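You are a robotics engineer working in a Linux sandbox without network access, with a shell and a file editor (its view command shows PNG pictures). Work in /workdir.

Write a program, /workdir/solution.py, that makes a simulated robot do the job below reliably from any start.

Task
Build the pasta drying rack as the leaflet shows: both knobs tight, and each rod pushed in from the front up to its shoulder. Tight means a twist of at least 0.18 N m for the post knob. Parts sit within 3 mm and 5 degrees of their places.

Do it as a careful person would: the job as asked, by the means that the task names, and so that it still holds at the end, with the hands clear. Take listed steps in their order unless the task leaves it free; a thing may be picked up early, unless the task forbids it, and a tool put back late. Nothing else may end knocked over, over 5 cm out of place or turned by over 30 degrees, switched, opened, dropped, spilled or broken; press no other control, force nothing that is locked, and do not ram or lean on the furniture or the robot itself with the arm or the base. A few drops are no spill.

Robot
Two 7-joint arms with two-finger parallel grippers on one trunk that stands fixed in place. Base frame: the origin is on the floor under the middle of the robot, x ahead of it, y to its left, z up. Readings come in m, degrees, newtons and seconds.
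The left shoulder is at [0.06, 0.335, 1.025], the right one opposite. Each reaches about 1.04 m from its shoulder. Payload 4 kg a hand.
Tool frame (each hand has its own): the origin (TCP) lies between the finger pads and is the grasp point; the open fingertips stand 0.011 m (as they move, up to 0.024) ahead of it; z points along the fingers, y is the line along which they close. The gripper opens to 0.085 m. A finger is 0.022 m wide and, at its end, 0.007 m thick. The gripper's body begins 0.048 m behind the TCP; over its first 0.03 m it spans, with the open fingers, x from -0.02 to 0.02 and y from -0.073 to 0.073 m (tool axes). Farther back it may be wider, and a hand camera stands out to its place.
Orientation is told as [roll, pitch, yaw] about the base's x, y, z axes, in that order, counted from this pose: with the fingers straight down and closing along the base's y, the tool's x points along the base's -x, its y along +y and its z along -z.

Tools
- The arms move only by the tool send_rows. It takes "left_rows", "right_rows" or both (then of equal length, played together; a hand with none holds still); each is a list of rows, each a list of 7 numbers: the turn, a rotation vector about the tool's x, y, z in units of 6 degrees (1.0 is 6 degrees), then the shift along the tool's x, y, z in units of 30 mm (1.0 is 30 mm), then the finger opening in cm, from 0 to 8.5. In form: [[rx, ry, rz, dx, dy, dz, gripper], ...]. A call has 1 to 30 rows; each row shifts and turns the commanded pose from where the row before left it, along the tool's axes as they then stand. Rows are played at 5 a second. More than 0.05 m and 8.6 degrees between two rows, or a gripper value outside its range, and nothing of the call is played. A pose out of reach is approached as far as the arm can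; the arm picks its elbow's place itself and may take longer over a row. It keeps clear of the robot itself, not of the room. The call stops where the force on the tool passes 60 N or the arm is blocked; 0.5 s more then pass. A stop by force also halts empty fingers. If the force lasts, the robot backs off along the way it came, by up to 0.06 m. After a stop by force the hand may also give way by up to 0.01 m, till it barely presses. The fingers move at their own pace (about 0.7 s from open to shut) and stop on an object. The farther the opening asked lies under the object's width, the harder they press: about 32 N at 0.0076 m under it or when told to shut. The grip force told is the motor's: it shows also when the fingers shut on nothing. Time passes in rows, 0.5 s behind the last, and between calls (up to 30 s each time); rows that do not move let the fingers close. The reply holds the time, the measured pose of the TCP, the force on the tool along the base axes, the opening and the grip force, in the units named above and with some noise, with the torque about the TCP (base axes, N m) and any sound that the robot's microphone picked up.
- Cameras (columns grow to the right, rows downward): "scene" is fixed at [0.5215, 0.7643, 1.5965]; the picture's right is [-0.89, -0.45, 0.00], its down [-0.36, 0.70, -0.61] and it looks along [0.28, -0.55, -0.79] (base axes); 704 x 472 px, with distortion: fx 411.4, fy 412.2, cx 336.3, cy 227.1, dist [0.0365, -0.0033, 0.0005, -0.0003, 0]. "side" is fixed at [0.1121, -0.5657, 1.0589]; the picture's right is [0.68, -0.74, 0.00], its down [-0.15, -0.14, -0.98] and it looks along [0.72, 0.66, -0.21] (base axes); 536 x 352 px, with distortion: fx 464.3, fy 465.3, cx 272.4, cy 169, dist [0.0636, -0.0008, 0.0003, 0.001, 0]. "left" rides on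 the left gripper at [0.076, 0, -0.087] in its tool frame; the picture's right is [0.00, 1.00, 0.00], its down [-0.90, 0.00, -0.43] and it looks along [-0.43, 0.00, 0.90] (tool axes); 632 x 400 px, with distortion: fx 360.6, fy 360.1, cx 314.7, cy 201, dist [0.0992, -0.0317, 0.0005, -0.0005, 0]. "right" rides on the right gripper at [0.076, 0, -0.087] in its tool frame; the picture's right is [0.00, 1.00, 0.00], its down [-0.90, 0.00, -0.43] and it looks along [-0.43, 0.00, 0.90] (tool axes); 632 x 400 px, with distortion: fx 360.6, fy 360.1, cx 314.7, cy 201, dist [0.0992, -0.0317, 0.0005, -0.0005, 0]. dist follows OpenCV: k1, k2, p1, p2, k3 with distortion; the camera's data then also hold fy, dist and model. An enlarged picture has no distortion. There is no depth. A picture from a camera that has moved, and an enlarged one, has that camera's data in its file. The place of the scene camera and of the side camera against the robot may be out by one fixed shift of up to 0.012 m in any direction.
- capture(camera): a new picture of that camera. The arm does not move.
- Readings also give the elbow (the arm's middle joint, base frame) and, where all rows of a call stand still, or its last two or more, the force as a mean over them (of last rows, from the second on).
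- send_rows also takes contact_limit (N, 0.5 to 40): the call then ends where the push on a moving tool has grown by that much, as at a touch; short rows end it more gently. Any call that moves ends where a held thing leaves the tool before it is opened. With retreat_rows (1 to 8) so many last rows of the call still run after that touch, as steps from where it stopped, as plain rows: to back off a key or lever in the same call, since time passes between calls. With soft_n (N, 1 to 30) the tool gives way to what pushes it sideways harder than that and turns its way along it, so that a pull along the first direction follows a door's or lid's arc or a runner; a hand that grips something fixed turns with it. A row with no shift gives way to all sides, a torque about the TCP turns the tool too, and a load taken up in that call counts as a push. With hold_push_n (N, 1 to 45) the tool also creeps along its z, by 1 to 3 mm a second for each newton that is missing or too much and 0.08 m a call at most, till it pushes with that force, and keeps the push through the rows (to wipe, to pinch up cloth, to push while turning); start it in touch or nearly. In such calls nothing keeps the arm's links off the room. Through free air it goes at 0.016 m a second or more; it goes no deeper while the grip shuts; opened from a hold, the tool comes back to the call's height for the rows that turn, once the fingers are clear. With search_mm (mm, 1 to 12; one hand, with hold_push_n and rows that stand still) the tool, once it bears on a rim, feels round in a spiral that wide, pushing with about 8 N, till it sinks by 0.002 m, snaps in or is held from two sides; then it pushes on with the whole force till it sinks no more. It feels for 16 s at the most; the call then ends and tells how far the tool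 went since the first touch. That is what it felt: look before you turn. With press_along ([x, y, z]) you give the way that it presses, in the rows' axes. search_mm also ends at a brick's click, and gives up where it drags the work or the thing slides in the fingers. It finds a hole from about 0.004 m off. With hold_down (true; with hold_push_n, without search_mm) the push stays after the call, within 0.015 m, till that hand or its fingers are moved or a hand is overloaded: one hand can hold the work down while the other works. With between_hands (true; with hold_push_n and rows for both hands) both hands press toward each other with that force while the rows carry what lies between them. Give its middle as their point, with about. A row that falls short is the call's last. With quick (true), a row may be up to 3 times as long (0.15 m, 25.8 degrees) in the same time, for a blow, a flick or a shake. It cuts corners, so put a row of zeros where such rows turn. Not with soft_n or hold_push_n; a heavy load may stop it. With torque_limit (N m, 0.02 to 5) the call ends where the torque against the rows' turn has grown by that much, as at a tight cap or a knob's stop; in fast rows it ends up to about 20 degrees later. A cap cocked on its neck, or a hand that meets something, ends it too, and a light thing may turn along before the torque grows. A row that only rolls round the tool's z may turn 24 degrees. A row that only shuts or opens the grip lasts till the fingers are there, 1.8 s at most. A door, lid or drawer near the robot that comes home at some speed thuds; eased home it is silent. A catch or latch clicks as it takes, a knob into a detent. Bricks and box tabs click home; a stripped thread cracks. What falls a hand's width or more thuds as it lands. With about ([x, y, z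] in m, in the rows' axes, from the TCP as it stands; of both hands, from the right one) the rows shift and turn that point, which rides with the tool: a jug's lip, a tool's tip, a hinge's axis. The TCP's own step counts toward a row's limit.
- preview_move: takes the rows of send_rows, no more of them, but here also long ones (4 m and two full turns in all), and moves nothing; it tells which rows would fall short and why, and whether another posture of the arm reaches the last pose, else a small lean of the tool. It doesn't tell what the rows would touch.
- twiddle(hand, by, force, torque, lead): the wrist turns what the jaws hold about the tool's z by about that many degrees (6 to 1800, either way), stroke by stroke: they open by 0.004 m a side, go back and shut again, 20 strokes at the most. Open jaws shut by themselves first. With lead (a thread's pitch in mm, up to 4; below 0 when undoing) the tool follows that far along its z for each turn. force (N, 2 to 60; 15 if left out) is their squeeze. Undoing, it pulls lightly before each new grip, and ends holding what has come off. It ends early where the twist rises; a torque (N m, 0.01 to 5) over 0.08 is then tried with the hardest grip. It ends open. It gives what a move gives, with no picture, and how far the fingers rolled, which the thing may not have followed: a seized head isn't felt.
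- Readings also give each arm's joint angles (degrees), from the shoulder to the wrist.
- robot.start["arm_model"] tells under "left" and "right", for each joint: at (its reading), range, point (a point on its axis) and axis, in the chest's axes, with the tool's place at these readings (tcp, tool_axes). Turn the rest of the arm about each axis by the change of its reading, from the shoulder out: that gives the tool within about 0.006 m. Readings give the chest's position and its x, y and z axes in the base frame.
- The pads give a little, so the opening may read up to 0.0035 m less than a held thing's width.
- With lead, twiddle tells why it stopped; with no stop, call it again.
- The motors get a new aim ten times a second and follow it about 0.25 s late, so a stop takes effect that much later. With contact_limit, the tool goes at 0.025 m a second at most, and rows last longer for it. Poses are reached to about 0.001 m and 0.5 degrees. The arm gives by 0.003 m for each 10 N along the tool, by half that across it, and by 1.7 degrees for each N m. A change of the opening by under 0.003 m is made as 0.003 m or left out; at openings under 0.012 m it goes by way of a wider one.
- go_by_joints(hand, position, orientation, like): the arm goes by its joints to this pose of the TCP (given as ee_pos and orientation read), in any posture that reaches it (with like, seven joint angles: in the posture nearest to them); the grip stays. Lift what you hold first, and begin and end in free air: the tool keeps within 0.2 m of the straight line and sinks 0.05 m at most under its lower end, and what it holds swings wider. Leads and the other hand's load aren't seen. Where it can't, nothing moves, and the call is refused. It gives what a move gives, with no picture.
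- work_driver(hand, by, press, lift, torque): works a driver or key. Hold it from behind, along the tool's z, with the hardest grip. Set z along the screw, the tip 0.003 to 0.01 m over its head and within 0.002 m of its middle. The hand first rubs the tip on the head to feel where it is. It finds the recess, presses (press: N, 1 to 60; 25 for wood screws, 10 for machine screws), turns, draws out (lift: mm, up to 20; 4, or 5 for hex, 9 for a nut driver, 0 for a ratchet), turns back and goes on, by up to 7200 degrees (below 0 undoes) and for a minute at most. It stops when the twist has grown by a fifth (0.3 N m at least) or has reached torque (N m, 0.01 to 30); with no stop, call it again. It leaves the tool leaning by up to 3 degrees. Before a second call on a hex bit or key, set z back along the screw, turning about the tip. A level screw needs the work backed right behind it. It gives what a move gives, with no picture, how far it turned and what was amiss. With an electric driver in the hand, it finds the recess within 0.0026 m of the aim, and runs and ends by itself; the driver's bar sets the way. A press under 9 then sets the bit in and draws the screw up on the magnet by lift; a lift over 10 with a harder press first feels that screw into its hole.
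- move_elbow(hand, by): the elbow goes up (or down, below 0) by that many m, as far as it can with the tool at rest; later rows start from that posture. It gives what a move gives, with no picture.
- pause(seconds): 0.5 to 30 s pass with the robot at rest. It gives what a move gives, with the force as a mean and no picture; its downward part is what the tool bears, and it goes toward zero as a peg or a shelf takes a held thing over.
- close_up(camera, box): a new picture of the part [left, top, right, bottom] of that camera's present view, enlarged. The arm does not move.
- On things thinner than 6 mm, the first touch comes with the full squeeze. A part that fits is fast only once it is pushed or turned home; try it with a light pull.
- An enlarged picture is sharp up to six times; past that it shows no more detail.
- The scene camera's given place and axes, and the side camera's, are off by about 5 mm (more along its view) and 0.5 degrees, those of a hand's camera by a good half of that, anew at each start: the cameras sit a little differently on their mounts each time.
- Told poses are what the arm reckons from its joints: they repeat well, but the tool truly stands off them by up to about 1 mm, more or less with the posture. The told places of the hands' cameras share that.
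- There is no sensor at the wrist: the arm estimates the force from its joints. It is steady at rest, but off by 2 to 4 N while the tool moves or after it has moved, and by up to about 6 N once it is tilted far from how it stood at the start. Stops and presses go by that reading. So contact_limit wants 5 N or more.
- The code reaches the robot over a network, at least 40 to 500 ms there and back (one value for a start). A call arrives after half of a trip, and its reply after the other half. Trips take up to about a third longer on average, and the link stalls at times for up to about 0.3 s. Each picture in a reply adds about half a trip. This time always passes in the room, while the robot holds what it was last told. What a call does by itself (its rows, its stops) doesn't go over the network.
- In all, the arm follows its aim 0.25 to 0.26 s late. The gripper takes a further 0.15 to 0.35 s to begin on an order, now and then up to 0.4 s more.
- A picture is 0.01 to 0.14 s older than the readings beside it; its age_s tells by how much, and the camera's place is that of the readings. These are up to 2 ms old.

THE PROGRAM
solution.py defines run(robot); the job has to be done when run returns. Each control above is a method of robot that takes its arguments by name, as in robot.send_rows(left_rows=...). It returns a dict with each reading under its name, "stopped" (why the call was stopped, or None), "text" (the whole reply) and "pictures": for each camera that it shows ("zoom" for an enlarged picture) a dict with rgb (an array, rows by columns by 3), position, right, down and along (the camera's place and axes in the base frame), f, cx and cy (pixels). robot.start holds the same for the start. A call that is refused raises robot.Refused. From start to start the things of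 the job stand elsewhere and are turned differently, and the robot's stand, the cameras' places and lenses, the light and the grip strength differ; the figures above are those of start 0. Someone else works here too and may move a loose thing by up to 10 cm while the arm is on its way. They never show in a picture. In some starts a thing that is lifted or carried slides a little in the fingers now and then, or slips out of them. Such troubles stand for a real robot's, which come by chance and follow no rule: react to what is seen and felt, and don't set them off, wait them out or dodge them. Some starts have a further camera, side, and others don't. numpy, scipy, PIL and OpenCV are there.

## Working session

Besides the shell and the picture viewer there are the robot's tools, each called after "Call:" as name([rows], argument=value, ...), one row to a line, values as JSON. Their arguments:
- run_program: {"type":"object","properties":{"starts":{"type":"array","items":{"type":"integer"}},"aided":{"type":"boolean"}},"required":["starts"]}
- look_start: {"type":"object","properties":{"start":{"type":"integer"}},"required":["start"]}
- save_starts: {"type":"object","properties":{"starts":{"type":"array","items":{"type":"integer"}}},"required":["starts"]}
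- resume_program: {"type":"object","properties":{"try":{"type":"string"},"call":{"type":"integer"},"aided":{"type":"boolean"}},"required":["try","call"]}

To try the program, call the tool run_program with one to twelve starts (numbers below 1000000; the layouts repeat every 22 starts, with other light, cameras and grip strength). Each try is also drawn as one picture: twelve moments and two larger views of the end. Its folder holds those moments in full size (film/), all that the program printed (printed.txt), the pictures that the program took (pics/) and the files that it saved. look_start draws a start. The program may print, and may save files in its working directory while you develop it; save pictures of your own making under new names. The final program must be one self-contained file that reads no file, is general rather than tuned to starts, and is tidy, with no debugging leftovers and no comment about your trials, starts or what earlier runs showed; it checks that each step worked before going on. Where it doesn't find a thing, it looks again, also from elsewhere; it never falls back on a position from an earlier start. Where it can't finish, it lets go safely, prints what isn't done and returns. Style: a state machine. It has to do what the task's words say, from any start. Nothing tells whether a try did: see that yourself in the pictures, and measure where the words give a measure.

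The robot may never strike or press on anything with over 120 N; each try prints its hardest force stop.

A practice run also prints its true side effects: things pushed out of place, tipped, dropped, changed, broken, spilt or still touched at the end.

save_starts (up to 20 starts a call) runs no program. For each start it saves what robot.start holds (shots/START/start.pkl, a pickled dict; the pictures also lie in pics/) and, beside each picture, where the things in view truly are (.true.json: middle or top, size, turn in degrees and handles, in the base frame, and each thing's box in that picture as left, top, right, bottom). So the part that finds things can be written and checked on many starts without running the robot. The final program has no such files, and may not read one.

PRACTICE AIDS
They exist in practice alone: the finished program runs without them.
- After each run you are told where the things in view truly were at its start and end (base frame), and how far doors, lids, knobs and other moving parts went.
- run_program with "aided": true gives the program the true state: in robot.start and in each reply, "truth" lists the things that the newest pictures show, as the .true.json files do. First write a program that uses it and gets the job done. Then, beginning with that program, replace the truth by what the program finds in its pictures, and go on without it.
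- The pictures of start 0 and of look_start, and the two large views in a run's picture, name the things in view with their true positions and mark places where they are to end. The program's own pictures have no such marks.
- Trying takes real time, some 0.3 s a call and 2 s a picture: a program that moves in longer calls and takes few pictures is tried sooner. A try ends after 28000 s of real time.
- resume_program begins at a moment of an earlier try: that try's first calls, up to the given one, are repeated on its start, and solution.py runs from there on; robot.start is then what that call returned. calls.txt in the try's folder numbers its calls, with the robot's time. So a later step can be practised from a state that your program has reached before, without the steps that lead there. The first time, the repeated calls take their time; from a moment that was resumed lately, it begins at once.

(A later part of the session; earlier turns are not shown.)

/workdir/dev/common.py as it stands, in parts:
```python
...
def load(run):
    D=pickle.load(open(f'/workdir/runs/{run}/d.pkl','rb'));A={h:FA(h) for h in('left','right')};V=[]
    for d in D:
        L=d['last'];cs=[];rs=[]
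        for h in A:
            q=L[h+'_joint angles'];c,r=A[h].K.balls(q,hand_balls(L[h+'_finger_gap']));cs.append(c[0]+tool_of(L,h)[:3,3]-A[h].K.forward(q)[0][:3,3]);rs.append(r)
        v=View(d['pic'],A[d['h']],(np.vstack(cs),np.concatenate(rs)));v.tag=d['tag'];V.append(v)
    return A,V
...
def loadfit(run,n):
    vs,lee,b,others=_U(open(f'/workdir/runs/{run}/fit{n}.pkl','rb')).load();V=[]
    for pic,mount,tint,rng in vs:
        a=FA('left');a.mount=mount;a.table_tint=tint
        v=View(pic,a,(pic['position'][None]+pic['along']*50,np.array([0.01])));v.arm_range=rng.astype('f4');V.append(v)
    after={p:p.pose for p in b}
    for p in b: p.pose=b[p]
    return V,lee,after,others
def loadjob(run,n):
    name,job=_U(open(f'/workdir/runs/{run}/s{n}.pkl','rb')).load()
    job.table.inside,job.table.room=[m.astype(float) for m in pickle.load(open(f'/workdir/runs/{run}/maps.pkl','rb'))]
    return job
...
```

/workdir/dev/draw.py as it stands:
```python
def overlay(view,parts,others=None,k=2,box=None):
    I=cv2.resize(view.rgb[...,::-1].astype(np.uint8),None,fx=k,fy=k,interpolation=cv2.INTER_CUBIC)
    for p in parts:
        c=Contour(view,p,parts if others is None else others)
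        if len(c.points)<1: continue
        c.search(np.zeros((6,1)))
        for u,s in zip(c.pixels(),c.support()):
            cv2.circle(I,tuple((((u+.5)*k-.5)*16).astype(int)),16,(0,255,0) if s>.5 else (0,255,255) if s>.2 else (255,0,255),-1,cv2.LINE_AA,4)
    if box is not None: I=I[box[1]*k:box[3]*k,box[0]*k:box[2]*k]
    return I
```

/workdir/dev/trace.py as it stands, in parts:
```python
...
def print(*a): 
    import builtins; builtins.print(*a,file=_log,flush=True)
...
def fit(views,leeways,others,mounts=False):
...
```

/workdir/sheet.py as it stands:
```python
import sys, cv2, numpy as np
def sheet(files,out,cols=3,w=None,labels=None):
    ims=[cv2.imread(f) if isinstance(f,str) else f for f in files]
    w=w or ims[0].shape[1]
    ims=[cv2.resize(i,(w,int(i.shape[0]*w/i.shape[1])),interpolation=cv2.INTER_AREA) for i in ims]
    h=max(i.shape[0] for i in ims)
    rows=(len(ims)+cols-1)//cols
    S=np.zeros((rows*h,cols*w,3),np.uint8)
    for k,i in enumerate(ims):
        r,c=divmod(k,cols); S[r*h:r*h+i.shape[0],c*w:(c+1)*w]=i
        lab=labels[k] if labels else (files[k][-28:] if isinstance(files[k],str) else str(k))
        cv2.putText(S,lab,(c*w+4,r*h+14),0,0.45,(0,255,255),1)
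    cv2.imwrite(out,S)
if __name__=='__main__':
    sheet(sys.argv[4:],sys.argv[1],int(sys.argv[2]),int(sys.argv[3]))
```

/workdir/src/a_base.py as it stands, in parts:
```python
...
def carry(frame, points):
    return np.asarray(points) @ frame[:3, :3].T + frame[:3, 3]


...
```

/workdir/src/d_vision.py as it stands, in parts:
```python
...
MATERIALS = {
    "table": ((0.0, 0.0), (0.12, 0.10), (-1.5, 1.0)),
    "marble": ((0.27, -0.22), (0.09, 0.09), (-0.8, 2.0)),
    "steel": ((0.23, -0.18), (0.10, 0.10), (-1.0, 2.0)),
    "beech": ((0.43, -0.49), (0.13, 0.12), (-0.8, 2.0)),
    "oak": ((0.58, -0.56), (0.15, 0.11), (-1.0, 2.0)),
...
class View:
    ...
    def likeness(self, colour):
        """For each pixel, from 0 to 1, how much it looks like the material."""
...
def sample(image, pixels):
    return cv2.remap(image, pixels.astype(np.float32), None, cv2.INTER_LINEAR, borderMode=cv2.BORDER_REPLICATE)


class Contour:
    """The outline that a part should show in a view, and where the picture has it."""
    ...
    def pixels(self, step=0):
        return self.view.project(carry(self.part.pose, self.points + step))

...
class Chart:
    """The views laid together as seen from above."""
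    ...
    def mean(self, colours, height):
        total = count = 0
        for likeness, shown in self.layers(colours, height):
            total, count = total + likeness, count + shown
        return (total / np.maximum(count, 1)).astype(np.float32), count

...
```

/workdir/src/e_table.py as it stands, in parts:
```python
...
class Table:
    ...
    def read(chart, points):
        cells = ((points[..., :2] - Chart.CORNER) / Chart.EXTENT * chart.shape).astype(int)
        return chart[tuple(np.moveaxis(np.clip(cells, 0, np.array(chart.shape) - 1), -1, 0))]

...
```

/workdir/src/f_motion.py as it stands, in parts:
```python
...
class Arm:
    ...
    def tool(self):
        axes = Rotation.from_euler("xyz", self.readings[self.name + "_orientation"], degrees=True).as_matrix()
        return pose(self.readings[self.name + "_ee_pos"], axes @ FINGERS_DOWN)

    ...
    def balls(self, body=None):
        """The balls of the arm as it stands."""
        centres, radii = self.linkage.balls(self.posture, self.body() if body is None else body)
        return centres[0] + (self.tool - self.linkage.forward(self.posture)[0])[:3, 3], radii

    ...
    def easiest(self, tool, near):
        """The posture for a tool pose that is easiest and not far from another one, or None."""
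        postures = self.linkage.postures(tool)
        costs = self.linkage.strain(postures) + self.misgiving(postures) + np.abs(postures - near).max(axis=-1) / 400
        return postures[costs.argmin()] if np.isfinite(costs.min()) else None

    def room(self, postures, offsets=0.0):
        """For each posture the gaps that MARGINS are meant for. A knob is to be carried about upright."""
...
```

View /workdir/shots/19/pics/000_scene.png

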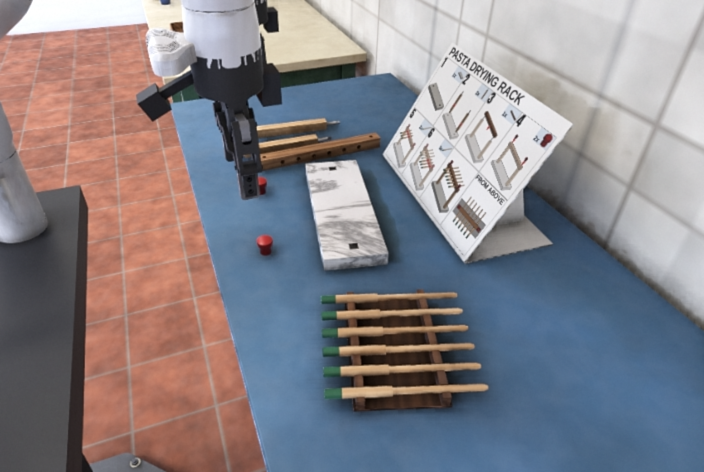

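Call:
run_program(starts=[41,32,42,29,46,38])

```text
start 41: the program ran to its end; ended at 102 s after 39 calls; force stops 0; side effects: none; picture: runs/038_start41/film.png
truly, at the start (base frame, m): pasta rack foot middle [0.682, 0.154, 0.755], turned -102.0 degrees; rack post middle [0.644, 0.465, 0.752], turned -91.0 degrees; rack post middle [0.696, 0.549, 0.752], turned -95.0 degrees; cross beam middle [0.717, 0.403, 0.754], turned -179.0 degrees; drying rod middle [0.662, -0.122, 0.764], turned -107.0 degrees; drying rod middle [0.651, -0.157, 0.764], turned -107.0 degrees; drying rod middle [0.64, -0.191, 0.764], turned -107.0 degrees; drying rod middle [0.63, -0.225, 0.764], turned -107.0 degrees; drying rod middle [0.619, -0.26, 0.764], turned -107.0 degrees; drying rod middle [0.608, -0.294, 0.764], turned -107.0 degrees; post knob middle [0.541, 0.296, 0.757], turned -73.0 degrees; post knob middle [0.501, 0.092, 0.757], turned -124.0 degrees; rod rest middle [0.63, -0.206, 0.752], turned -107.0 degrees
truly, at the end (base frame, m): pasta rack foot middle [0.682, 0.154, 0.755], turned -102.0 degrees; rack post middle [0.644, 0.465, 0.752], turned -91.0 degrees; rack post middle [0.696, 0.549, 0.752], turned -95.0 degrees; cross beam middle [0.717, 0.403, 0.754], turned -179.0 degrees; drying rod middle [0.662, -0.122, 0.764], turned -107.0 degrees; drying rod middle [0.651, -0.157, 0.764], turned -107.0 degrees; drying rod middle [0.64, -0.191, 0.764], turned -107.0 degrees; drying rod middle [0.63, -0.225, 0.764], turned -107.0 degrees; drying rod middle [0.619, -0.26, 0.764], turned -107.0 degrees; drying rod middle [0.608, -0.294, 0.764], turned -107.0 degrees; post knob middle [0.541, 0.296, 0.757], turned -73.0 degrees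; post knob middle [0.501, 0.092, 0.757], turned -124.0 degrees; rod rest middle [0.63, -0.206, 0.752], turned -107.0 degrees; leaflet middle [0.949, 0.134, 0.873], turned -93.0 degrees

start 32: the program ran to its end; ended at 1704 s after 897 calls; force stops 0; side effects: none; picture: runs/038_start32/film.png
truly, at the start (base frame, m): pasta rack foot middle [0.722, 0.124, 0.755], turned -95.0 degrees; rack post middle [0.713, 0.465, 0.752], turned -95.0 degrees; rack post middle [0.641, 0.542, 0.752], turned -78.0 degrees; cross beam middle [0.661, 0.373, 0.754], turned -7.0 degrees; drying rod middle [0.666, -0.086, 0.764], turned -90.0 degrees; drying rod middle [0.666, -0.122, 0.764], turned -90.0 degrees; drying rod middle [0.665, -0.158, 0.764], turned -90.0 degrees; drying rod middle [0.665, -0.194, 0.764], turned -90.0 degrees; drying rod middle [0.665, -0.23, 0.764], turned -90.0 degrees; drying rod middle [0.678, -0.335, 0.747], turned -90.0 degrees; post knob middle [0.6, 0.275, 0.757], turned -79.0 degrees; post knob middle [0.556, 0.134, 0.757], turned 66.0 degrees; rod rest middle [0.66, -0.175, 0.752], turned -90.0 degrees
truly, at the end (base frame, m): pasta rack foot middle [0.722, 0.124, 0.755], turned -95.0 degrees; rack post middle [0.709, -0.015, 0.873], turned -98.0 degrees; rack post middle [0.734, 0.263, 0.873], turned -99.0 degrees; cross beam middle [0.721, 0.125, 0.974], turned -95.0 degrees; drying rod middle [0.734, 0.224, 0.974], turned -97.0 degrees; drying rod middle [0.731, 0.184, 0.974], turned -93.0 degrees; drying rod middle [0.726, 0.145, 0.974], turned -94.0 degrees; drying rod middle [0.723, 0.104, 0.974], turned -94.0 degrees; drying rod middle [0.72, 0.064, 0.974], turned -96.0 degrees; drying rod middle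 [0.716, 0.025, 0.974], turned -95.0 degrees; post knob middle [0.734, 0.263, 1.005], turned -134.0 degrees; post knob middle [0.709, -0.015, 1.005], turned -3.0 degrees

start 42: the program ran to its end; ended at 1808 s after 916 calls; force stops 0; side effects: none; picture: runs/038_start42/film.png
truly, at the start (base frame, m): pasta rack foot middle [0.72, 0.004, 0.755], turned 179.0 degrees; rack post middle [0.665, 0.357, 0.752], turned -87.0 degrees; rack post middle [0.753, 0.46, 0.752], turned -99.0 degrees; cross beam middle [0.663, 0.302, 0.754], turned 0.0 degrees; drying rod middle [0.664, -0.193, 0.764], turned -78.0 degrees; drying rod middle [0.671, -0.228, 0.764], turned -78.0 degrees; drying rod middle [0.678, -0.263, 0.764], turned -78.0 degrees; drying rod middle [0.685, -0.298, 0.764], turned -78.0 degrees; drying rod middle [0.692, -0.334, 0.764], turned -78.0 degrees; drying rod middle [0.7, -0.369, 0.764], turned -78.0 degrees; post knob middle [0.594, 0.225, 0.757], turned 38.0 degrees; post knob middle [0.559, 0.131, 0.757], turned -109.0 degrees; rod rest middle [0.677, -0.281, 0.752], turned -79.0 degrees
truly, at the end (base frame, m): pasta rack foot middle [0.72, 0.004, 0.755], turned 179.0 degrees; rack post middle [0.86, 0.002, 0.874], turned -94.0 degrees; rack post middle [0.581, 0.008, 0.874], turned 176.0 degrees; cross beam middle [0.72, 0.005, 0.974], turned -1.0 degrees; drying rod middle [0.62, 0.012, 0.974], turned -3.0 degrees; drying rod middle [0.66, 0.011, 0.974], turned -1.0 degrees; drying rod middle [0.7, 0.01, 0.974], turned -1.0 degrees; drying rod middle [0.741, 0.009, 0.974], turned -2.0 degrees; drying rod middle [0.78, 0.009, 0.974], turned -2.0 degrees; drying rod middle [0.821, 0.008, 0.974], turned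 -2.0 degrees; post knob middle [0.581, 0.009, 1.006], turned 27.0 degrees; post knob middle [0.86, 0.003, 1.006], turned -78.0 degrees

start 29: the program ran to its end; ended at 2060 s after 1137 calls; force stops 0; side effects: none; picture: runs/038_start29/film.png
truly, at the start (base frame, m): pasta rack foot middle [0.7, 0.067, 0.755], turned -72.0 degrees; rack post middle [0.618, 0.354, 0.752], turned -94.0 degrees; rack post middle [0.7, 0.432, 0.752], turned -86.0 degrees; cross beam middle [0.581, 0.292, 0.754], turned -4.0 degrees; drying rod middle [0.504, -0.156, 0.764], turned -92.0 degrees; drying rod middle [0.503, -0.192, 0.764], turned -92.0 degrees; drying rod middle [0.502, -0.228, 0.764], turned -92.0 degrees; drying rod middle [0.501, -0.264, 0.764], turned -92.0 degrees; drying rod middle [0.499, -0.3, 0.764], turned -92.0 degrees; drying rod middle [0.498, -0.336, 0.764], turned -92.0 degrees; post knob middle [0.533, 0.152, 0.757], turned -71.0 degrees; post knob middle [0.461, 0.027, 0.757], turned 7.0 degrees; rod rest middle [0.496, -0.245, 0.752], turned -92.0 degrees
truly, at the end (base frame, m): pasta rack foot middle [0.7, 0.067, 0.755], turned -72.0 degrees; rack post middle [0.744, -0.066, 0.874], turned -165.0 degrees; rack post middle [0.656, 0.2, 0.874], turned -75.0 degrees; cross beam middle [0.7, 0.067, 0.974], turned -72.0 degrees; drying rod middle [0.673, 0.163, 0.974], turned -70.0 degrees; drying rod middle [0.685, 0.125, 0.974], turned -71.0 degrees; drying rod middle [0.698, 0.087, 0.974], turned -71.0 degrees; drying rod middle [0.71, 0.049, 0.974], turned -70.0 degrees; drying rod middle [0.723, 0.011, 0.974], turned -72.0 degrees; drying rod middle [0.735, -0.027, 0.974], turned -71.0 degrees; post knob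 middle [0.656, 0.201, 1.006], turned -93.0 degrees; post knob middle [0.744, -0.066, 1.005], turned -60.0 degrees; rod rest middle [0.496, -0.246, 0.752], turned -92.0 degrees

start 46: the program ran to its end; ended at 1836 s after 853 calls; force stops 0; side effects: none; picture: runs/038_start46/film.png
truly, at the start (base frame, m): pasta rack foot middle [0.745, 0.185, 0.755], turned -99.0 degrees; rack post middle [0.646, 0.509, 0.752], turned -87.0 degrees; rack post middle [0.762, 0.614, 0.752], turned -105.0 degrees; cross beam middle [0.72, 0.454, 0.754], turned 2.0 degrees; drying rod middle [0.708, -0.068, 0.764], turned -96.0 degrees; drying rod middle [0.704, -0.104, 0.764], turned -96.0 degrees; drying rod middle [0.701, -0.14, 0.764], turned -96.0 degrees; drying rod middle [0.697, -0.176, 0.764], turned -96.0 degrees; drying rod middle [0.693, -0.212, 0.764], turned -96.0 degrees; drying rod middle [0.68, -0.335, 0.747], turned -134.0 degrees; post knob middle [0.507, 0.273, 0.757], turned -123.0 degrees; post knob middle [0.596, 0.283, 0.757], turned 108.0 degrees; rod rest middle [0.694, -0.157, 0.752], turned -96.0 degrees
truly, at the end (base frame, m): pasta rack foot middle [0.745, 0.185, 0.755], turned -99.0 degrees; rack post middle [0.723, 0.047, 0.873], turned -102.0 degrees; rack post middle [0.767, 0.323, 0.873], turned -103.0 degrees; cross beam middle [0.745, 0.186, 0.974], turned -99.0 degrees; drying rod middle [0.765, 0.284, 0.974], turned -98.0 degrees; drying rod middle [0.758, 0.244, 0.974], turned -97.0 degrees; drying rod middle [0.752, 0.204, 0.974], turned -99.0 degrees; drying rod middle [0.746, 0.165, 0.974], turned -98.0 degrees; drying rod middle [0.74, 0.126, 0.974], turned -98.0 degrees; drying rod middle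 [0.733, 0.087, 0.974], turned -98.0 degrees; post knob middle [0.767, 0.323, 1.005], turned 171.0 degrees; post knob middle [0.723, 0.047, 1.005], turned 65.0 degrees

start 38: the program ran to its end; ended at 106 s after 38 calls; force stops 0; side effects: none; picture: runs/038_start38/film.png
truly, at the start (base frame, m): pasta rack foot middle [0.773, 0.189, 0.755], turned -99.0 degrees; rack post middle [0.711, 0.525, 0.752], turned -92.0 degrees; rack post middle [0.771, 0.614, 0.752], turned -81.0 degrees; cross beam middle [0.706, 0.433, 0.754], turned -9.0 degrees; drying rod middle [0.676, -0.027, 0.764], turned -90.0 degrees; drying rod middle [0.676, -0.063, 0.764], turned -90.0 degrees; drying rod middle [0.676, -0.099, 0.764], turned -90.0 degrees; drying rod middle [0.675, -0.135, 0.764], turned -90.0 degrees; drying rod middle [0.675, -0.171, 0.764], turned -90.0 degrees; drying rod middle [0.656, -0.272, 0.747], turned -98.0 degrees; post knob middle [0.548, 0.193, 0.757], turned -91.0 degrees; post knob middle [0.642, 0.215, 0.757], turned 36.0 degrees; rod rest middle [0.671, -0.116, 0.752], turned -91.0 degrees
truly, at the end (base frame, m): pasta rack foot middle [0.773, 0.189, 0.755], turned -99.0 degrees; rack post middle [0.711, 0.525, 0.752], turned -92.0 degrees; rack post middle [0.771, 0.614, 0.752], turned -81.0 degrees; cross beam middle [0.706, 0.433, 0.754], turned -9.0 degrees; drying rod middle [0.676, -0.027, 0.764], turned -90.0 degrees; drying rod middle [0.676, -0.063, 0.764], turned -90.0 degrees; drying rod middle [0.676, -0.099, 0.764], turned -90.0 degrees; drying rod middle [0.675, -0.135, 0.764], turned -90.0 degrees; drying rod middle [0.675, -0.171, 0.764], turned -90.0 degrees; drying rod middle [0.656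, -0.272, 0.747], turned -98.0 degrees; post knob middle [0.548, 0.193, 0.757], turned -91.0 degrees; post knob middle [0.642, 0.215, 0.757], turned 36.0 degrees; rod rest middle [0.671, -0.116, 0.752], turned -91.0 degrees; leaflet middle [1.013, 0.169, 0.873], turned -95.0 degrees
```

```bash
cd /workdir && for s in 41 38; do cat runs/038_start$s/log.txt | cut -c1-220 | awk 'NR<14'; echo ...; tail -n 3 runs/038_start$s/log.txt | cut -c1-200; done; cat brief.sh; ./brief.sh 038_start32 038_start42 038_start29 038_start46 | cut -c1-200
```

```text
[0s cpu 0] #1 call 0 == survey 
rack: the right arm finds no free way
[102s cpu 14] #2 call 39 == recover 
[102s cpu 14] #3 call 39 == survey 
rack: the right arm finds no free way
[102s cpu 14] #4 call 39 == recover 
[102s cpu 14] #5 call 39 == survey 
rack: the right arm finds no free way
[102s cpu 14] #6 call 39 == recover 
[102s cpu 14] #7 call 39 == survey 
rack: the right arm finds no free way
[102s cpu 14] #8 call 39 == recover 
[102s cpu 14] #9 call 39 == survey 
...
[102s cpu 15] #41 call 39 == finish 
end: the right arm finds no free way
Not done: the whole rack.
[0s cpu 0] #1 call 0 == survey 
rack: the right arm finds no free way
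[106s cpu 14] #2 call 38 == recover 
[106s cpu 14] #3 call 38 == survey 
rack: the right arm finds no free way
[106s cpu 14] #4 call 38 == recover 
[106s cpu 14] #5 call 38 == survey 
rack: the right arm finds no free way
[106s cpu 14] #6 call 38 == recover 
[106s cpu 14] #7 call 38 == survey 
rack: the right arm finds no free way
[106s cpu 14] #8 call 38 == recover 
[106s cpu 14] #9 call 38 == survey 
...
[106s cpu 15] #41 call 38 == finish 
end: the right arm finds no free way
Not done: the whole rack.
#!/bin/bash
# troubles and notable lines of a run
for r in "$@"; do echo "--- $r: $(grep '^\[' runs/$r/log.txt | tail -1)"; awk '/^\[/{st=$4" "$6} /^[a-zA-Z]/{print st, $0} /REFUSED|posture off|^    !/{print st, $0} /== (regrasp|turn_rack|square)/{print}' runs/$r/log.txt | cut -c1-150 | head -${N:-25}; done
--- 038_start32: [1699s cpu 180] #92 call 896 == finish 
[239s cpu 26] #16 call 113 == regrasp beam
#81 798 rod 1: the rod does not sit in its place
#86 837 rod 2: the rod does not sit in its place
#92 896 The rack is built.
--- 038_start42: [1796s cpu 73] #89 call 912 == finish 
#11 95     ! left send_rows ['stopped in row 3 (left hand): the force on the tool changed by as much as was asked; the commanded pose now li'] [4.0, -
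#11 95     ! left send_rows ['the left tool went since the first touch: [-0.0008, 0.0007, -0.0201]', 'stopped in row 3 (left hand): it sank and bears 
#34 377     REFUSED gaps [50.2 41.2] 23 [ 74.  23.  -0.  93. -87. -90.  64.] [ 103.   55.   45.  105. -109.  -57.   26.]
#36 397     REFUSED gaps [137.6  79.4] 60 [ 58.  58.  12. 103.  48.  76. -77.] [  97.   60.   35.  105.   77.   65. -157.]
#83 860 rod 1: the rod does not sit in its place
#89 912 The rack is built.
--- 038_start29: [2048s cpu 120] #108 call 1133 == finish 
#2 41 right post: the post is no longer where it was
#4 60 right post: the post is no longer where it was
#6 80 right post: the post is no longer where it was
#8 103 right post: the post is no longer where it was
#10 128 right post: the post is no longer where it was
#13 166     REFUSED gaps [375.   66.4] 66 [ 34.  30.  -2.  54.  30.  21. -21.] [ 40.  53. -13.  51.  76. -25. -39.]
#13 166 right post: go_by_joints was refused: it found no way there; nothing moved
#27 266 beam: the beam is no longer where it was
#29 295 beam: the beam is no longer where it was
#68 786 rod 1: the rod does not sit in its place
#90 974 rod 4: the rod does not sit in its place
#108 1133 The rack is built.
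--- 038_start46: [1822s cpu 72] #86 call 849 == finish 
[210s cpu 24] #10 call 81 == regrasp left post
#11 85 left post: the post is no longer where it was
[336s cpu 29] #21 call 144 == regrasp beam
#29 203     REFUSED gaps [92.  82.8] 59 [ 29.  54. -10.  88.  51. -16. -51.] [  72.   67.   -5.   36.   58.   53. -110.]
#86 849 The rack is built.
```

```bash
cd /workdir && cat > /tmp/a.py <<'P'
exec(open('/workdir/dev/common.py').read())
ims=[]
for run in ('038_start41','038_start38'):
    j=loadjob(run,2);a=j.arms[1];t=j.table
    print(a.posture,a.tool[:3,3],a.tool[:3,2],a.room([a.posture])*1e3, 'left',j.arms[0].posture,j.arms[0].tool[:3,3])
    g=a.easiest(a.parking,a.posture);print(g,a.room([g])*1e3)
    print((a.room(np.linspace(a.posture,g,10))*1e3).round().T)
    im=np.dstack([(t.room>0)*128+(t.inside>0)*127]*3).astype('u1')
    for arm in j.arms:
        c,r=arm.balls()
        for p,q in zip(c,r): cv2.circle(im,tuple(((p[:2]-Chart.CORNER)/.003)[::-1].astype(int)),int(q/.003),(0,0,255),1)
    for p in t.parts: cv2.polylines(im,[cv2.convexHull(((carry(p.pose,p.shape.corners)[:,:2]-Chart.CORNER)/.003)[:,::-1].astype('i4'))],True,(255,0,0))
    ims.append(im[::-1,::-1])
cv2.imwrite('/tmp/a.png',np.hstack(ims))
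P
python3 /tmp/a.py
```

```text
[ -3.   75.9 -30.9  38.9 -31.   72.1  67.4] [ 0.72 -0.    0.87] [-0.11  0.85 -0.51] [[  51.05  594.06  489.97 1000.    591.81]] left [-21.1  10.1   1.3  84.5  -6.   71.7  23.6] [0.5  0.48 1.11]
[-21.26   9.96   0.    84.69  -5.68  71.42  22.41] [[  -7.    303.77  576.91 1000.   1046.43]]
[[  51.   59.   83.   88.   93.   92.   71.   53.   28.   -7.]
 [ 594.  592.  587.  577.  548.  510.  466.  417.  362.  304.]
 [ 490.  514.  543.  575.  608.  640.  625.  610.  593.  577.]
 [1000. 1000. 1000. 1000. 1000. 1000. 1000. 1000. 1000. 1000.]
 [ 592.  694.  788.  868.  934.  983. 1018. 1038. 1047. 1046.]]
[ -2.8  72.5 -31.1  48.6 -35.9  52.8  63.8] [0.76 0.02 0.87] [ 0.12  0.85 -0.51] [[  56.77  609.5   482.99 1000.    594.53]] left [-23.   10.2  -0.8  84.4  -5.8  71.6  23.3] [0.5  0.48 1.11]
[-21.26   9.96   0.    84.7   -5.68  71.4   22.41] [[  -9.    303.77  578.66 1000.   1046.43]]
[[  57.   80.   92.   81.   68.   49.   22.    2.  -17.   -9.]
 [ 610.  600.  584.  562.  533.  498.  457.  411.  359.  304.]
 [ 483.  506.  533.  564.  599.  636.  623.  609.  594.  579.]
 [1000. 1000. 1000. 1000. 1000. 1000. 1000. 1000. 1000. 1000.]
 [ 595.  683.  768.  844.  909.  961. 1000. 1025. 1040. 1046.]]
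```

View /tmp/a.png

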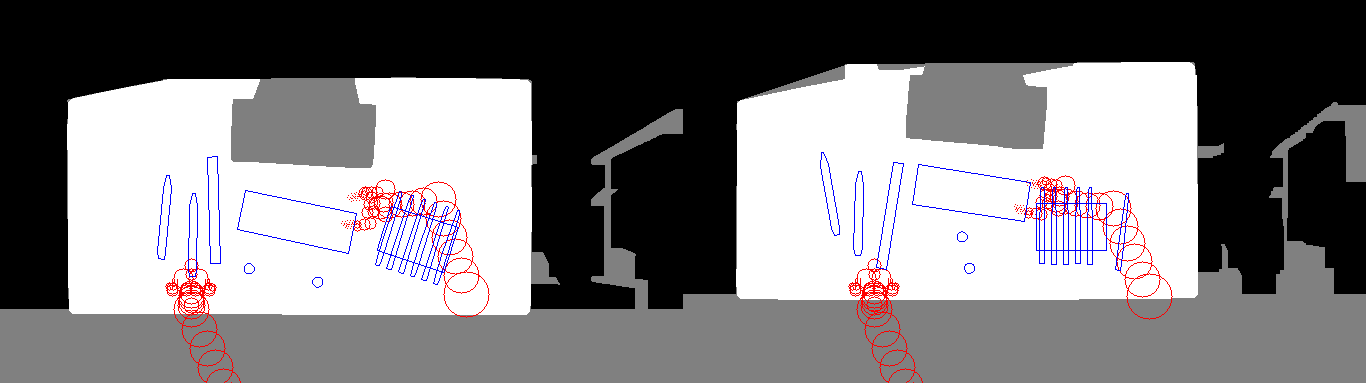

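```bash
cd /workdir && awk '/#79 /,/#86 /' runs/038_start32/log.txt | cut -c1-330 | grep -v "begin\|gap"; echo; awk '/#64 /,/#72 /' runs/038_start29/log.txt | cut -c1-200 | grep -v "begin\|gap"
```

```text
[1484s cpu 171] #79 call 778 == verify rod 6
    fit89 rod 0.79 [-0.5 -0.2 -0.8] [-0.2 -2.4 -1.1] | beam 0.78 [ 0.2 -0.   0. ] [-0.  0.  0.]
    home rod 6 True [0.5 1.6 2.6]
[1484s cpu 171] #80 call 780 == inspect 
    fit90 post 0.93/1.0 | post 0.87/0.9 | beam 0.78/0.4 | knob 0.84/1.2 | knob 0.80/1.1 | rod 0.89/2.6 | rod 0.90/1.6 | rod 0.89/1.0 | rod 0.86/0.6 | rod 0.86/0.5 | rod 0.86/0.7 | foot 0.95/0.2
    home right post True [-0.1  0.5  0.4]
    home left post True [0.  0.3 0.4]
    home beam True [0.1 0.7 0.1 0.2 0. ]
    home right knob True [-0.6  1.3  0.1]
    home left knob True [-0.6  0.5  0.2]
    home rod 1 False [2.7 1.1 2.4]
    home rod 2 False [1.8 1.  2.8]
    home rod 3 True [1.5 1.  2.5]
    home rod 4 True [0.6 0.7 2.7]
    home rod 5 True [0.9 0.8 3.1]
    home rod 6 True [0.5 0.8 2.6]
[1529s cpu 173] #81 call 798 == verify rod 1
    fit91 rod 0.78 [-0.3 -0.  -0.1] [ 0.   0.1 -0.3] | beam 0.63 [-0.3  0.  -0. ] [0. 0. 0.]
    home rod 1 False [2.7 1.1 2.4]
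    fit92 rod 0.85 [ 0.1 -0.2  0.2] [-0.1 -0.2  0.3] | beam 0.73 [ 0.3  0.1 -0.1] [-0.   0.   0.1]
    home rod 1 False [2.7 0.8 2.5]
rod 1: the rod does not sit in its place
[1549s cpu 174] #82 call 807 == recover rod 1
    fit93 rod rest 0.75 [-9.3 -2.  -1.4] [-0.  -0.1  0.2] | rod 0.89 [ 0.6  0.4 -0.8] [-0.  -0.1 -0. ]
    fit94 rod rest 0.75 [-0.2 -0.1 -1.3] [-0. -0.  0.] | rod 0.89 [ 0.2  0.1 -0.7] [-0. -0. -0.]
[1576s cpu 175] #83 call 824 == pick rod 1
    fit95 rod rest 0.74 [ 1.  -2.4  0.3] [ 0.1 -0.  -0. ] | rod 0.88 [-1.2 -1.   0.4] [0.  0.1 0.1]
    home rod 1 False [3.  2.  2.6]
    take left cost 1.00 at [ 16.1   0.  -27.9] z [-9.4  0.   3.4] open 27
[1588s cpu 175] #84 call 833 == release rod 1
[1592s cpu 175] #85 call 835 == verify rod 1
    fit96 rod 0.79 [-0.8 -1.3 -1.6] [-0.1 -0.8 -2.8] | beam 0.91 [ 0.  -0.2  0. ] [-0. -0. -0.]
    home rod 1 True [-0.7  2.1  2.9]
[1592s cpu 175] #86 call 837 == verify rod 2

[1459s cpu 76] #64 call 756 == bring rod 1
[1461s cpu 76] #65 call 757 == line_up rod 1
    load64 0.83 [ 1.9 -0.2 -2.4] [0.  1.5 0. ]
    fit65 rod 0.73 [ 0.1  0.2 -0.1] [ 0.1 -0.3 -0.1] | beam 0.91 [ 0.1 -0.4  0.2] [ 0.1  0.  -0. ]
[1482s cpu 81] #66 call 767 == insert rod 1
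    fit66 rod 0.74 [-0.6 -0.1  0. ] [-0.   0.2  0.2] | beam 0.77 [1.7 0.4 0.1] [ 0.   0.  -0.1]
    glance [119.3   0.5   0.4]
    fit67 rod 0.74 [-0.6 -0.1  0.4] [-0.1  0.2  0.1] | beam 0.79 [1.6 0.3 0.1] [ 0.   0.  -0.1]
    glance [91.5  0.7  0.3]
    fit68 rod 0.55 [-0.4 -0.  -5.4] [-1.2  3.8  0.1] | beam 0.57 [3.5 1.8 0.1] [ 0.   0.  -0.3]
    glance [52.1  3.8  3.9]
    fit69 rod 0.71 [ 0.1 -0.2  0.9] [-0.   0.2  0.1] | beam 0.89 [1.9 1.  0.1] [0.  0.  0.1]
    glance [11.4  1.4  0.2]
[1497s cpu 82] #67 call 784 == release rod 1
[1500s cpu 82] #68 call 786 == verify rod 1
    fit70 rod 0.76 [-0.9 -0.5  0.1] [ 0.8 -2.3  0.5] | beam 0.83 [2.  0.7 0.1] [0. 0. 0.]
    home rod 1 False [2.3 1.1 2.6]
    fit71 rod 0.76 [ 0.3 -0.3  0.2] [0.2 0.1 0. ] | beam 0.89 [ 0.  -0.4 -0. ] [ 0.  0. -0.]
    home rod 1 False [2.1 0.9 2.6]
rod 1: the rod does not sit in its place
[1531s cpu 83] #69 call 799 == recover rod 1
    fit72 rod rest 0.71/0.8 | rod 0.92/0.6 | rod 0.92/0.4 | rod 0.93/0.4 | rod 0.88/1.2 | rod 0.88/0.4 | rod 0.90/0.9
    fit73 rod rest 0.73/0.7 | rod 0.92/0.1 | rod 0.92/0.1 | rod 0.92/0.1 | rod 0.88/0.2 | rod 0.88/0.1 | rod 0.90/0.5
[1560s cpu 86] #70 call 819 == pick rod 1
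    fit74 rod 0.78/3.3
    home rod 1 False [4.  3.4 2.9]
    take right cost 1.20 at [ 16.1   0.  -27.9] z [-9.4  0.   3.4] open 27
[1575s cpu 87] #71 call 828 == release rod 1
[1578s cpu 87] #72 call 830 == verify rod 1
```

```bash
cd /workdir && awk '/#2 /,/#13 /' runs/038_start29/log.txt | cut -c1-200 | grep -v "begin\|gap\|recover"
```

```text
[112s cpu 21] #2 call 41 == pick right post
    fit3 beam 0.31/0.8 | post 0.32/0.7 | post 0.53/0.7 | knob 0.60/0.5
right post: the post is no longer where it was
    fit4 rod rest 0.71/0.4 | beam 0.87/0.5 | post 0.86/0.4 | post 0.85/0.2 | knob 0.88/1.0 | knob 0.81/0.6 | rod 0.91/0.4 | rod 0.93/0.8 | rod 0.92/0.5 | rod 0.89/0.5 | rod 0.88/0.4 | rod 0.89/0.5
    fit5 rod rest 0.71/0.8 | beam 0.87/0.2 | post 0.86/0.2 | post 0.85/0.1 | knob 0.88/0.5 | knob 0.82/0.1 | rod 0.91/0.1 | rod 0.93/0.2 | rod 0.92/0.1 | rod 0.89/0.1 | rod 0.88/0.1 | rod 0.89/0.1
[143s cpu 26] #4 call 60 == pick right post
    fit6 beam 0.32/0.9 | post 0.41/1.0 | post 0.56/0.5 | knob 0.54/0.6
right post: the post is no longer where it was
    fit7 rod rest 0.72/0.7 | beam 0.86/0.3 | post 0.82/0.5 | post 0.83/0.4 | knob 0.87/0.6 | knob 0.83/0.1 | rod 0.92/0.2 | rod 0.92/0.1 | rod 0.92/0.1 | rod 0.89/0.1 | rod 0.88/0.3 | rod 0.87/0.1
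    fit8 rod rest 0.72/0.6 | beam 0.86/0.2 | post 0.83/0.3 | post 0.83/0.2 | knob 0.87/0.5 | knob 0.84/0.0 | rod 0.92/0.0 | rod 0.92/0.0 | rod 0.92/0.0 | rod 0.89/0.0 | rod 0.88/0.0 | rod 0.87/0.0
[172s cpu 30] #6 call 80 == pick right post
    fit9 beam 0.27/1.1 | post 0.28/1.2 | post 0.47/0.5 | knob 0.51/1.0
right post: the post is no longer where it was
    fit10 rod rest 0.70/0.5 | beam 0.87/0.3 | post 0.89/0.5 | post 0.87/0.1 | knob 0.88/0.5 | knob 0.83/0.1 | rod 0.92/0.1 | rod 0.92/0.2 | rod 0.92/0.1 | rod 0.89/0.2 | rod 0.88/0.2 | rod 0.87/0.1
    fit11 rod rest 0.68/0.5 | beam 0.87/0.3 | post 0.89/0.3 | post 0.87/0.1 | knob 0.88/0.5 | knob 0.83/0.1 | rod 0.92/0.0 | rod 0.92/0.0 | rod 0.92/0.0 | rod 0.89/0.0 | rod 0.88/0.0 | rod 0.87/0.0
[207s cpu 35] #8 call 103 == pick right post
    fit12 beam 0.26/0.7 | post 0.28/0.8 | post 0.47/0.4 | knob 0.51/0.5
right post: the post is no longer where it was
    fit13 rod rest 0.70/0.6 | beam 0.85/0.3 | post 0.86/0.4 | post 0.81/0.3 | knob 0.88/0.6 | knob 0.83/0.2 | rod 0.92/0.2 | rod 0.93/0.1 | rod 0.92/0.1 | rod 0.89/0.2 | rod 0.85/0.3 | rod 0.84/0.2
    fit14 rod rest 0.72/0.6 | beam 0.85/0.3 | post 0.86/0.3 | post 0.82/0.2 | knob 0.88/0.6 | knob 0.83/0.2 | rod 0.92/0.0 | rod 0.93/0.0 | rod 0.92/0.0 | rod 0.89/0.1 | rod 0.85/0.0 | rod 0.84/0.0
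[246s cpu 39] #10 call 128 == pick right post
    fit15 beam 0.32/0.9 | post 0.38/0.9 | post 0.50/0.7
right post: the post is no longer where it was
    fit16 rod rest 0.71/0.4 | beam 0.86/0.4 | post 0.88/0.2 | post 0.85/0.0 | knob 0.87/0.5 | knob 0.80/0.2 | rod 0.91/0.2 | rod 0.92/0.0 | rod 0.92/0.1 | rod 0.89/0.2 | rod 0.87/0.1 | rod 0.87/0.1
    fit17 rod rest 0.70/0.4 | beam 0.86/0.4 | post 0.88/0.2 | post 0.85/0.0 | knob 0.87/0.5 | knob 0.80/0.1 | rod 0.91/0.0 | rod 0.93/0.0 | rod 0.92/0.0 | rod 0.89/0.0 | rod 0.87/0.0 | rod 0.87/0.0
[292s cpu 43] #12 call 157 == pick right post
    fit18 beam 0.29/0.8 | post 0.50/1.0 | post 0.63/0.4 | knob 0.27/0.4
    home right post False [-18.8 485.   80.7]
    take left cost 2.05 at [ 14.4   0.  105. ] z [-10.   0.   0.] open 40
    load19 0.85 [-0.4 -0.1  0.5] [-0.   0.5 -0.2]
[308s cpu 44] #13 call 166 == bring right post
```

```bash
cd /workdir && ls runs/038_start29/pics | grep -m14 "^0[45].*png" | tr '\n' ' '; python3 - <<'P'
exec(open('/workdir/dev/common.py').read())
V,lee,after,others=loadfit('038_start29',3);v=V[0]
print(v.arm.table_tint)
a=cv2.imread('/workdir/runs/038_start29/fit3.jpg')
b=np.dstack([(v.likeness(c)*255).astype('u1') for c in ('table','beech','oak')])
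cv2.imwrite('/tmp/a.png',np.hstack([a,b]))
P
```

```text
042_right.png 046_right.png 053_right.png 057_left.png 059_left.png [-0.2   0.16  5.23]
```

View /tmp/a.png

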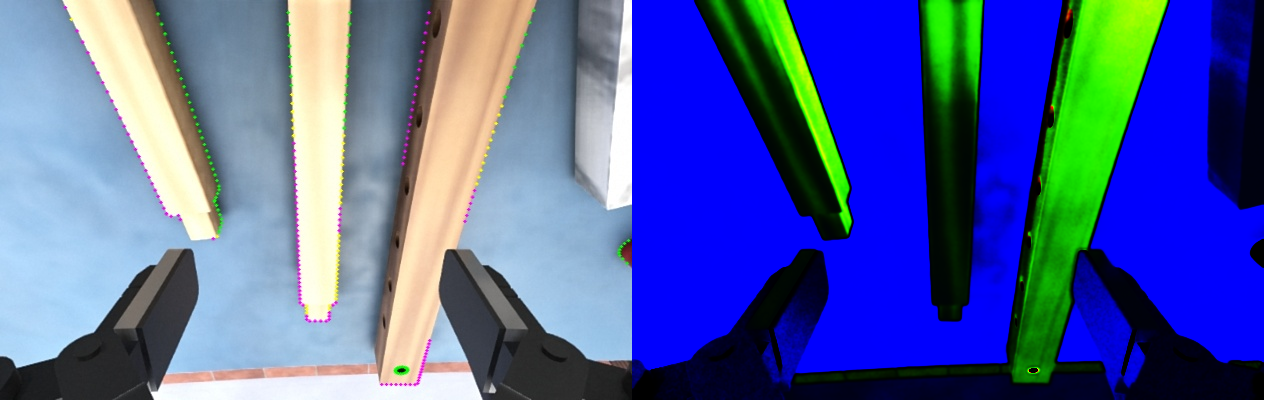

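```bash
cd /workdir && cat > /tmp/tint.py <<'P'
exec(open('/workdir/dev/common.py').read())
import re,os
D={}
for run in sorted(glob.glob('runs/03[358]_*')):
    ns=sorted(int(re.findall(r'fit(\d+)',f)[0]) for f in glob.glob(run+'/fit*.pkl'))
    for n in ns[:14]+ns[14::6]:
        V,lee,after,others=loadfit(run[5:],n)
        for p in after:p.pose=after[p]
        for v in V:
            for p in lee:
                c=Contour(v,p,others)
                if len(c.points)<4: continue
                px=(c.pixels()-3*c.normals)[:,None]
                rgb=sample(v.rgb,px)[:,0];t=sample(v.tint.astype('f4'),px)[:,0]
                for col in set(c.colours):
                    k=c.colours==col
                    D.setdefault(col,[]).append(np.c_[rgb[k],t[k],np.tile(v.arm.table_tint,(k.sum(),1)),np.full(k.sum(),int(run.split('start')[1]))])
pickle.dump({k:np.vstack(x) for k,x in D.items()},open('/tmp/tint.pkl','wb'))
P
python3 /tmp/tint.py; cat > /tmp/t3.py <<'P'
exec(open('/workdir/dev/common.py').read())
D=pickle.load(open('/tmp/tint.pkl','rb'))
for col in ('beech','oak','marble','red','green','steel'):
    d=D[col];m=d[:,:3].max(1);print(col,MATERIALS[col])
    for a,b in ((0,80),(80,140),(140,180),(180,210),(210,230),(230,245),(245,253),(253,256)):
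        k=(m>=a)&(m<b)
        if k.sum()>60:
            t,s,(lo,hi)=MATERIALS[col];off=(((d[k,3:5]-t)/s)**2).sum(1)
            print(f'  {a}-{b} n={k.sum()}',np.percentile(d[k,3],(10,50,90)),np.percentile(d[k,4],(10,50,90)),f'like {np.mean(1/(1+(off/2.2)**3)):.2f}')
P
python3 /tmp/t3.py
```

```text
beech ((0.43, -0.49), (0.13, 0.12), (-0.8, 2.0))
  0-80 n=841 [-0.01  0.45  0.56] [-0.56 -0.46 -0.25] like 0.63
  80-140 n=6673 [0.4  0.48 0.54] [-0.55 -0.48 -0.39] like 0.90
  140-180 n=11090 [0.4  0.45 0.51] [-0.53 -0.46 -0.39] like 0.96
  180-210 n=10941 [0.37 0.43 0.48] [-0.51 -0.44 -0.38] like 0.96
  210-230 n=6048 [0.34 0.4  0.45] [-0.5  -0.43 -0.37] like 0.93
  230-245 n=2841 [0.32 0.37 0.43] [-0.48 -0.41 -0.35] like 0.86
  245-253 n=1089 [0.26 0.35 0.42] [-0.48 -0.4  -0.32] like 0.75
  253-256 n=2579 [0.2  0.24 0.35] [-0.42 -0.34 -0.26] like 0.35
oak ((0.58, -0.56), (0.15, 0.11), (-1.0, 2.0))
  0-80 n=1424 [0.38 0.52 0.63] [-0.53 -0.43 -0.23] like 0.55
  80-140 n=12326 [0.51 0.57 0.63] [-0.56 -0.49 -0.4 ] like 0.87
  140-180 n=13307 [0.49 0.56 0.62] [-0.57 -0.5  -0.43] like 0.91
  180-210 n=4774 [0.45 0.54 0.59] [-0.58 -0.51 -0.41] like 0.86
  210-230 n=1472 [0.38 0.47 0.55] [-0.56 -0.48 -0.29] like 0.63
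  230-245 n=553 [0.34 0.39 0.53] [-0.54 -0.39 -0.29] like 0.33
  245-253 n=149 [0.33 0.38 0.51] [-0.6  -0.36 -0.32] like 0.34
  253-256 n=206 [0.28 0.36 0.49] [-0.62 -0.41 -0.3 ] like 0.36
marble ((0.27, -0.22), (0.09, 0.09), (-0.8, 2.0))
  0-80 n=856 [0.17 0.25 0.31] [-0.22 -0.18 -0.11] like 0.86
  80-140 n=2263 [0.19 0.23 0.29] [-0.24 -0.16 -0.11] like 0.84
  140-180 n=2500 [0.21 0.27 0.3 ] [-0.25 -0.21 -0.13] like 0.94
  180-210 n=2582 [0.24 0.27 0.3 ] [-0.25 -0.22 -0.17] like 0.98
  210-230 n=1727 [0.23 0.27 0.29] [-0.24 -0.21 -0.18] like 0.99
  230-245 n=682 [0.23 0.26 0.29] [-0.23 -0.21 -0.17] like 0.99
  245-253 n=242 [0.23 0.26 0.28] [-0.23 -0.21 -0.2 ] like 1.00
  253-256 n=342 [0.15 0.22 0.27] [-0.22 -0.2  -0.15] like 0.91
red ((1.3, -0.22), (0.33, 0.18), (-2.5, 1.0))
  0-80 n=416 [0.85 1.23 1.44] [-0.22 -0.02  0.05] like 0.66
  80-140 n=1490 [0.91 1.19 1.38] [-0.27 -0.19  0.  ] like 0.86
  140-180 n=1252 [0.96 1.19 1.37] [-0.27 -0.21 -0.13] like 0.93
  180-210 n=827 [0.93 1.16 1.32] [-0.26 -0.2  -0.1 ] like 0.90
  210-230 n=254 [0.88 1.12 1.29] [-0.25 -0.19 -0.11] like 0.88
  230-245 n=117 [0.25 0.99 1.19] [-0.23 -0.15 -0.01] like 0.65
green ((-0.25, -0.48), (0.22, 0.16), (-2.5, 1.0))
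  0-80 n=1337 [-0.36 -0.19  0.03] [-0.53 -0.42 -0.31] like 0.84
  80-140 n=3438 [-0.32 -0.18  0.01] [-0.52 -0.41 -0.3 ] like 0.84
  140-180 n=499 [-0.27 -0.13  0.32] [-0.49 -0.41 -0.31] like 0.72
  180-210 n=87 [-0.11  0.36  0.45] [-0.47 -0.4  -0.32] like 0.20
steel ((0.23, -0.18), (0.1, 0.1), (-1.0, 2.0))
  80-140 n=731 [0.21 0.31 0.46] [-0.41 -0.21 -0.11] like 0.63
  140-180 n=488 [0.21 0.3  0.48] [-0.42 -0.21 -0.12] like 0.65
  180-210 n=172 [0.21 0.26 0.43] [-0.34 -0.19 -0.13] like 0.86
  210-230 n=65 [0.21 0.25 0.32] [-0.24 -0.18 -0.15] like 0.94
```

```bash
cd /workdir && cat > /tmp/t3.py <<'P'
exec(open('/workdir/dev/common.py').read())
D=pickle.load(open('/tmp/tint.pkl','rb'))
print(np.percentile(D['beech'][:,6:9],(0,5,50,95,100),axis=0).T)
def like(t,col,M): 
    c,s,_=M[col];return 1/(1+((((t-c)/s)**2).sum(1)/2.2)**3)
M2=dict(MATERIALS,beech=((0.45,-0.48),(0.13,0.12),0),oak=((0.57,-0.52),(0.15,0.12),0))
G=np.array([0.25,-0.2])
def v0(d): return d[:,3:5]
def v1(d): return G+(d[:,3:5]-G)*np.interp(d[:,:3].max(1),(160,215,250),(1,1.2,1.6))[:,None]
def v2(d):
    t=v1(d);t[:,0]+=0.15*(d[:,0]>252)*np.clip((d[:,1]-d[:,2])/25,0,1);return t
def v3(d):
    t=G+(d[:,3:5]-G)*np.interp(d[:,:3].max(1),(160,215,250,255),(1,1.2,1.6,1.9))[:,None];return t
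for f,M in((v0,MATERIALS),(v1,M2),(v2,M2),(v3,M2)):
  print(f.__name__)
  for col,as_ in (('beech','beech'),('oak','oak'),('marble','marble'),('red','red'),('marble','beech'),('beech','oak')):
    d=D[col];m=d[:,:3].max(1);L=like(f(d),as_,M)
    print(f'  {col:6}>{as_:6}',np.array([L[(m>=a)&(m<b)].mean() if ((m>=a)&(m<b)).any() else 0 for a,b in ((0,80),(80,140),(140,180),(180,210),(210,230),(230,245),(245,253),(253,256))]))
P
python3 /tmp/t3.py
```

```text
[[-0.34 -0.28 -0.23 -0.16 -0.12]
 [ 0.09  0.14  0.18  0.25  0.29]
 [ 4.16  4.41  4.74  5.08  5.28]]
v0
  beech >beech  [0.63 0.9  0.96 0.96 0.93 0.86 0.75 0.35]
  oak   >oak    [0.55 0.87 0.91 0.86 0.63 0.33 0.34 0.36]
  marble>marble [0.86 0.84 0.94 0.98 0.99 0.99 1.   0.91]
  red   >red    [0.66 0.86 0.93 0.9  0.88 0.65 0.65 0.47]
  marble>beech  [0.02 0.03 0.05 0.04 0.03 0.03 0.03 0.02]
  beech >oak    [0.51 0.73 0.67 0.51 0.37 0.26 0.21 0.05]
v1
  beech >beech  [0.65 0.91 0.96 0.97 0.95 0.9  0.79 0.43]
  oak   >oak    [0.68 0.94 0.96 0.91 0.82 0.67 0.59 0.34]
  marble>marble [0.86 0.84 0.93 0.97 0.99 0.97 0.99 0.82]
  red   >red    [0.66 0.86 0.93 0.92 0.91 0.65 0.58 0.53]
  marble>beech  [0.02 0.03 0.05 0.05 0.04 0.04 0.04 0.02]
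  beech >oak    [0.6  0.84 0.85 0.82 0.79 0.73 0.65 0.24]
v2
  beech >beech  [0.65 0.91 0.96 0.97 0.95 0.9  0.78 0.71]
  oak   >oak    [0.68 0.94 0.96 0.91 0.82 0.67 0.6  0.54]
  marble>marble [0.86 0.84 0.93 0.97 0.99 0.97 0.98 0.83]
  red   >red    [0.66 0.86 0.93 0.92 0.91 0.65 0.58 0.51]
  marble>beech  [0.02 0.03 0.05 0.05 0.04 0.04 0.04 0.03]
  beech >oak    [0.6  0.84 0.85 0.82 0.79 0.73 0.69 0.51]
v3
  beech >beech  [0.65 0.91 0.96 0.97 0.95 0.9  0.77 0.39]
  oak   >oak    [0.68 0.94 0.96 0.91 0.82 0.67 0.6  0.39]
  marble>marble [0.86 0.84 0.93 0.97 0.99 0.97 0.98 0.77]
  red   >red    [0.66 0.86 0.93 0.92 0.91 0.65 0.54 0.44]
  marble>beech  [0.02 0.03 0.05 0.05 0.04 0.04 0.04 0.02]
  beech >oak    [0.6  0.84 0.85 0.82 0.79 0.73 0.65 0.24]
```

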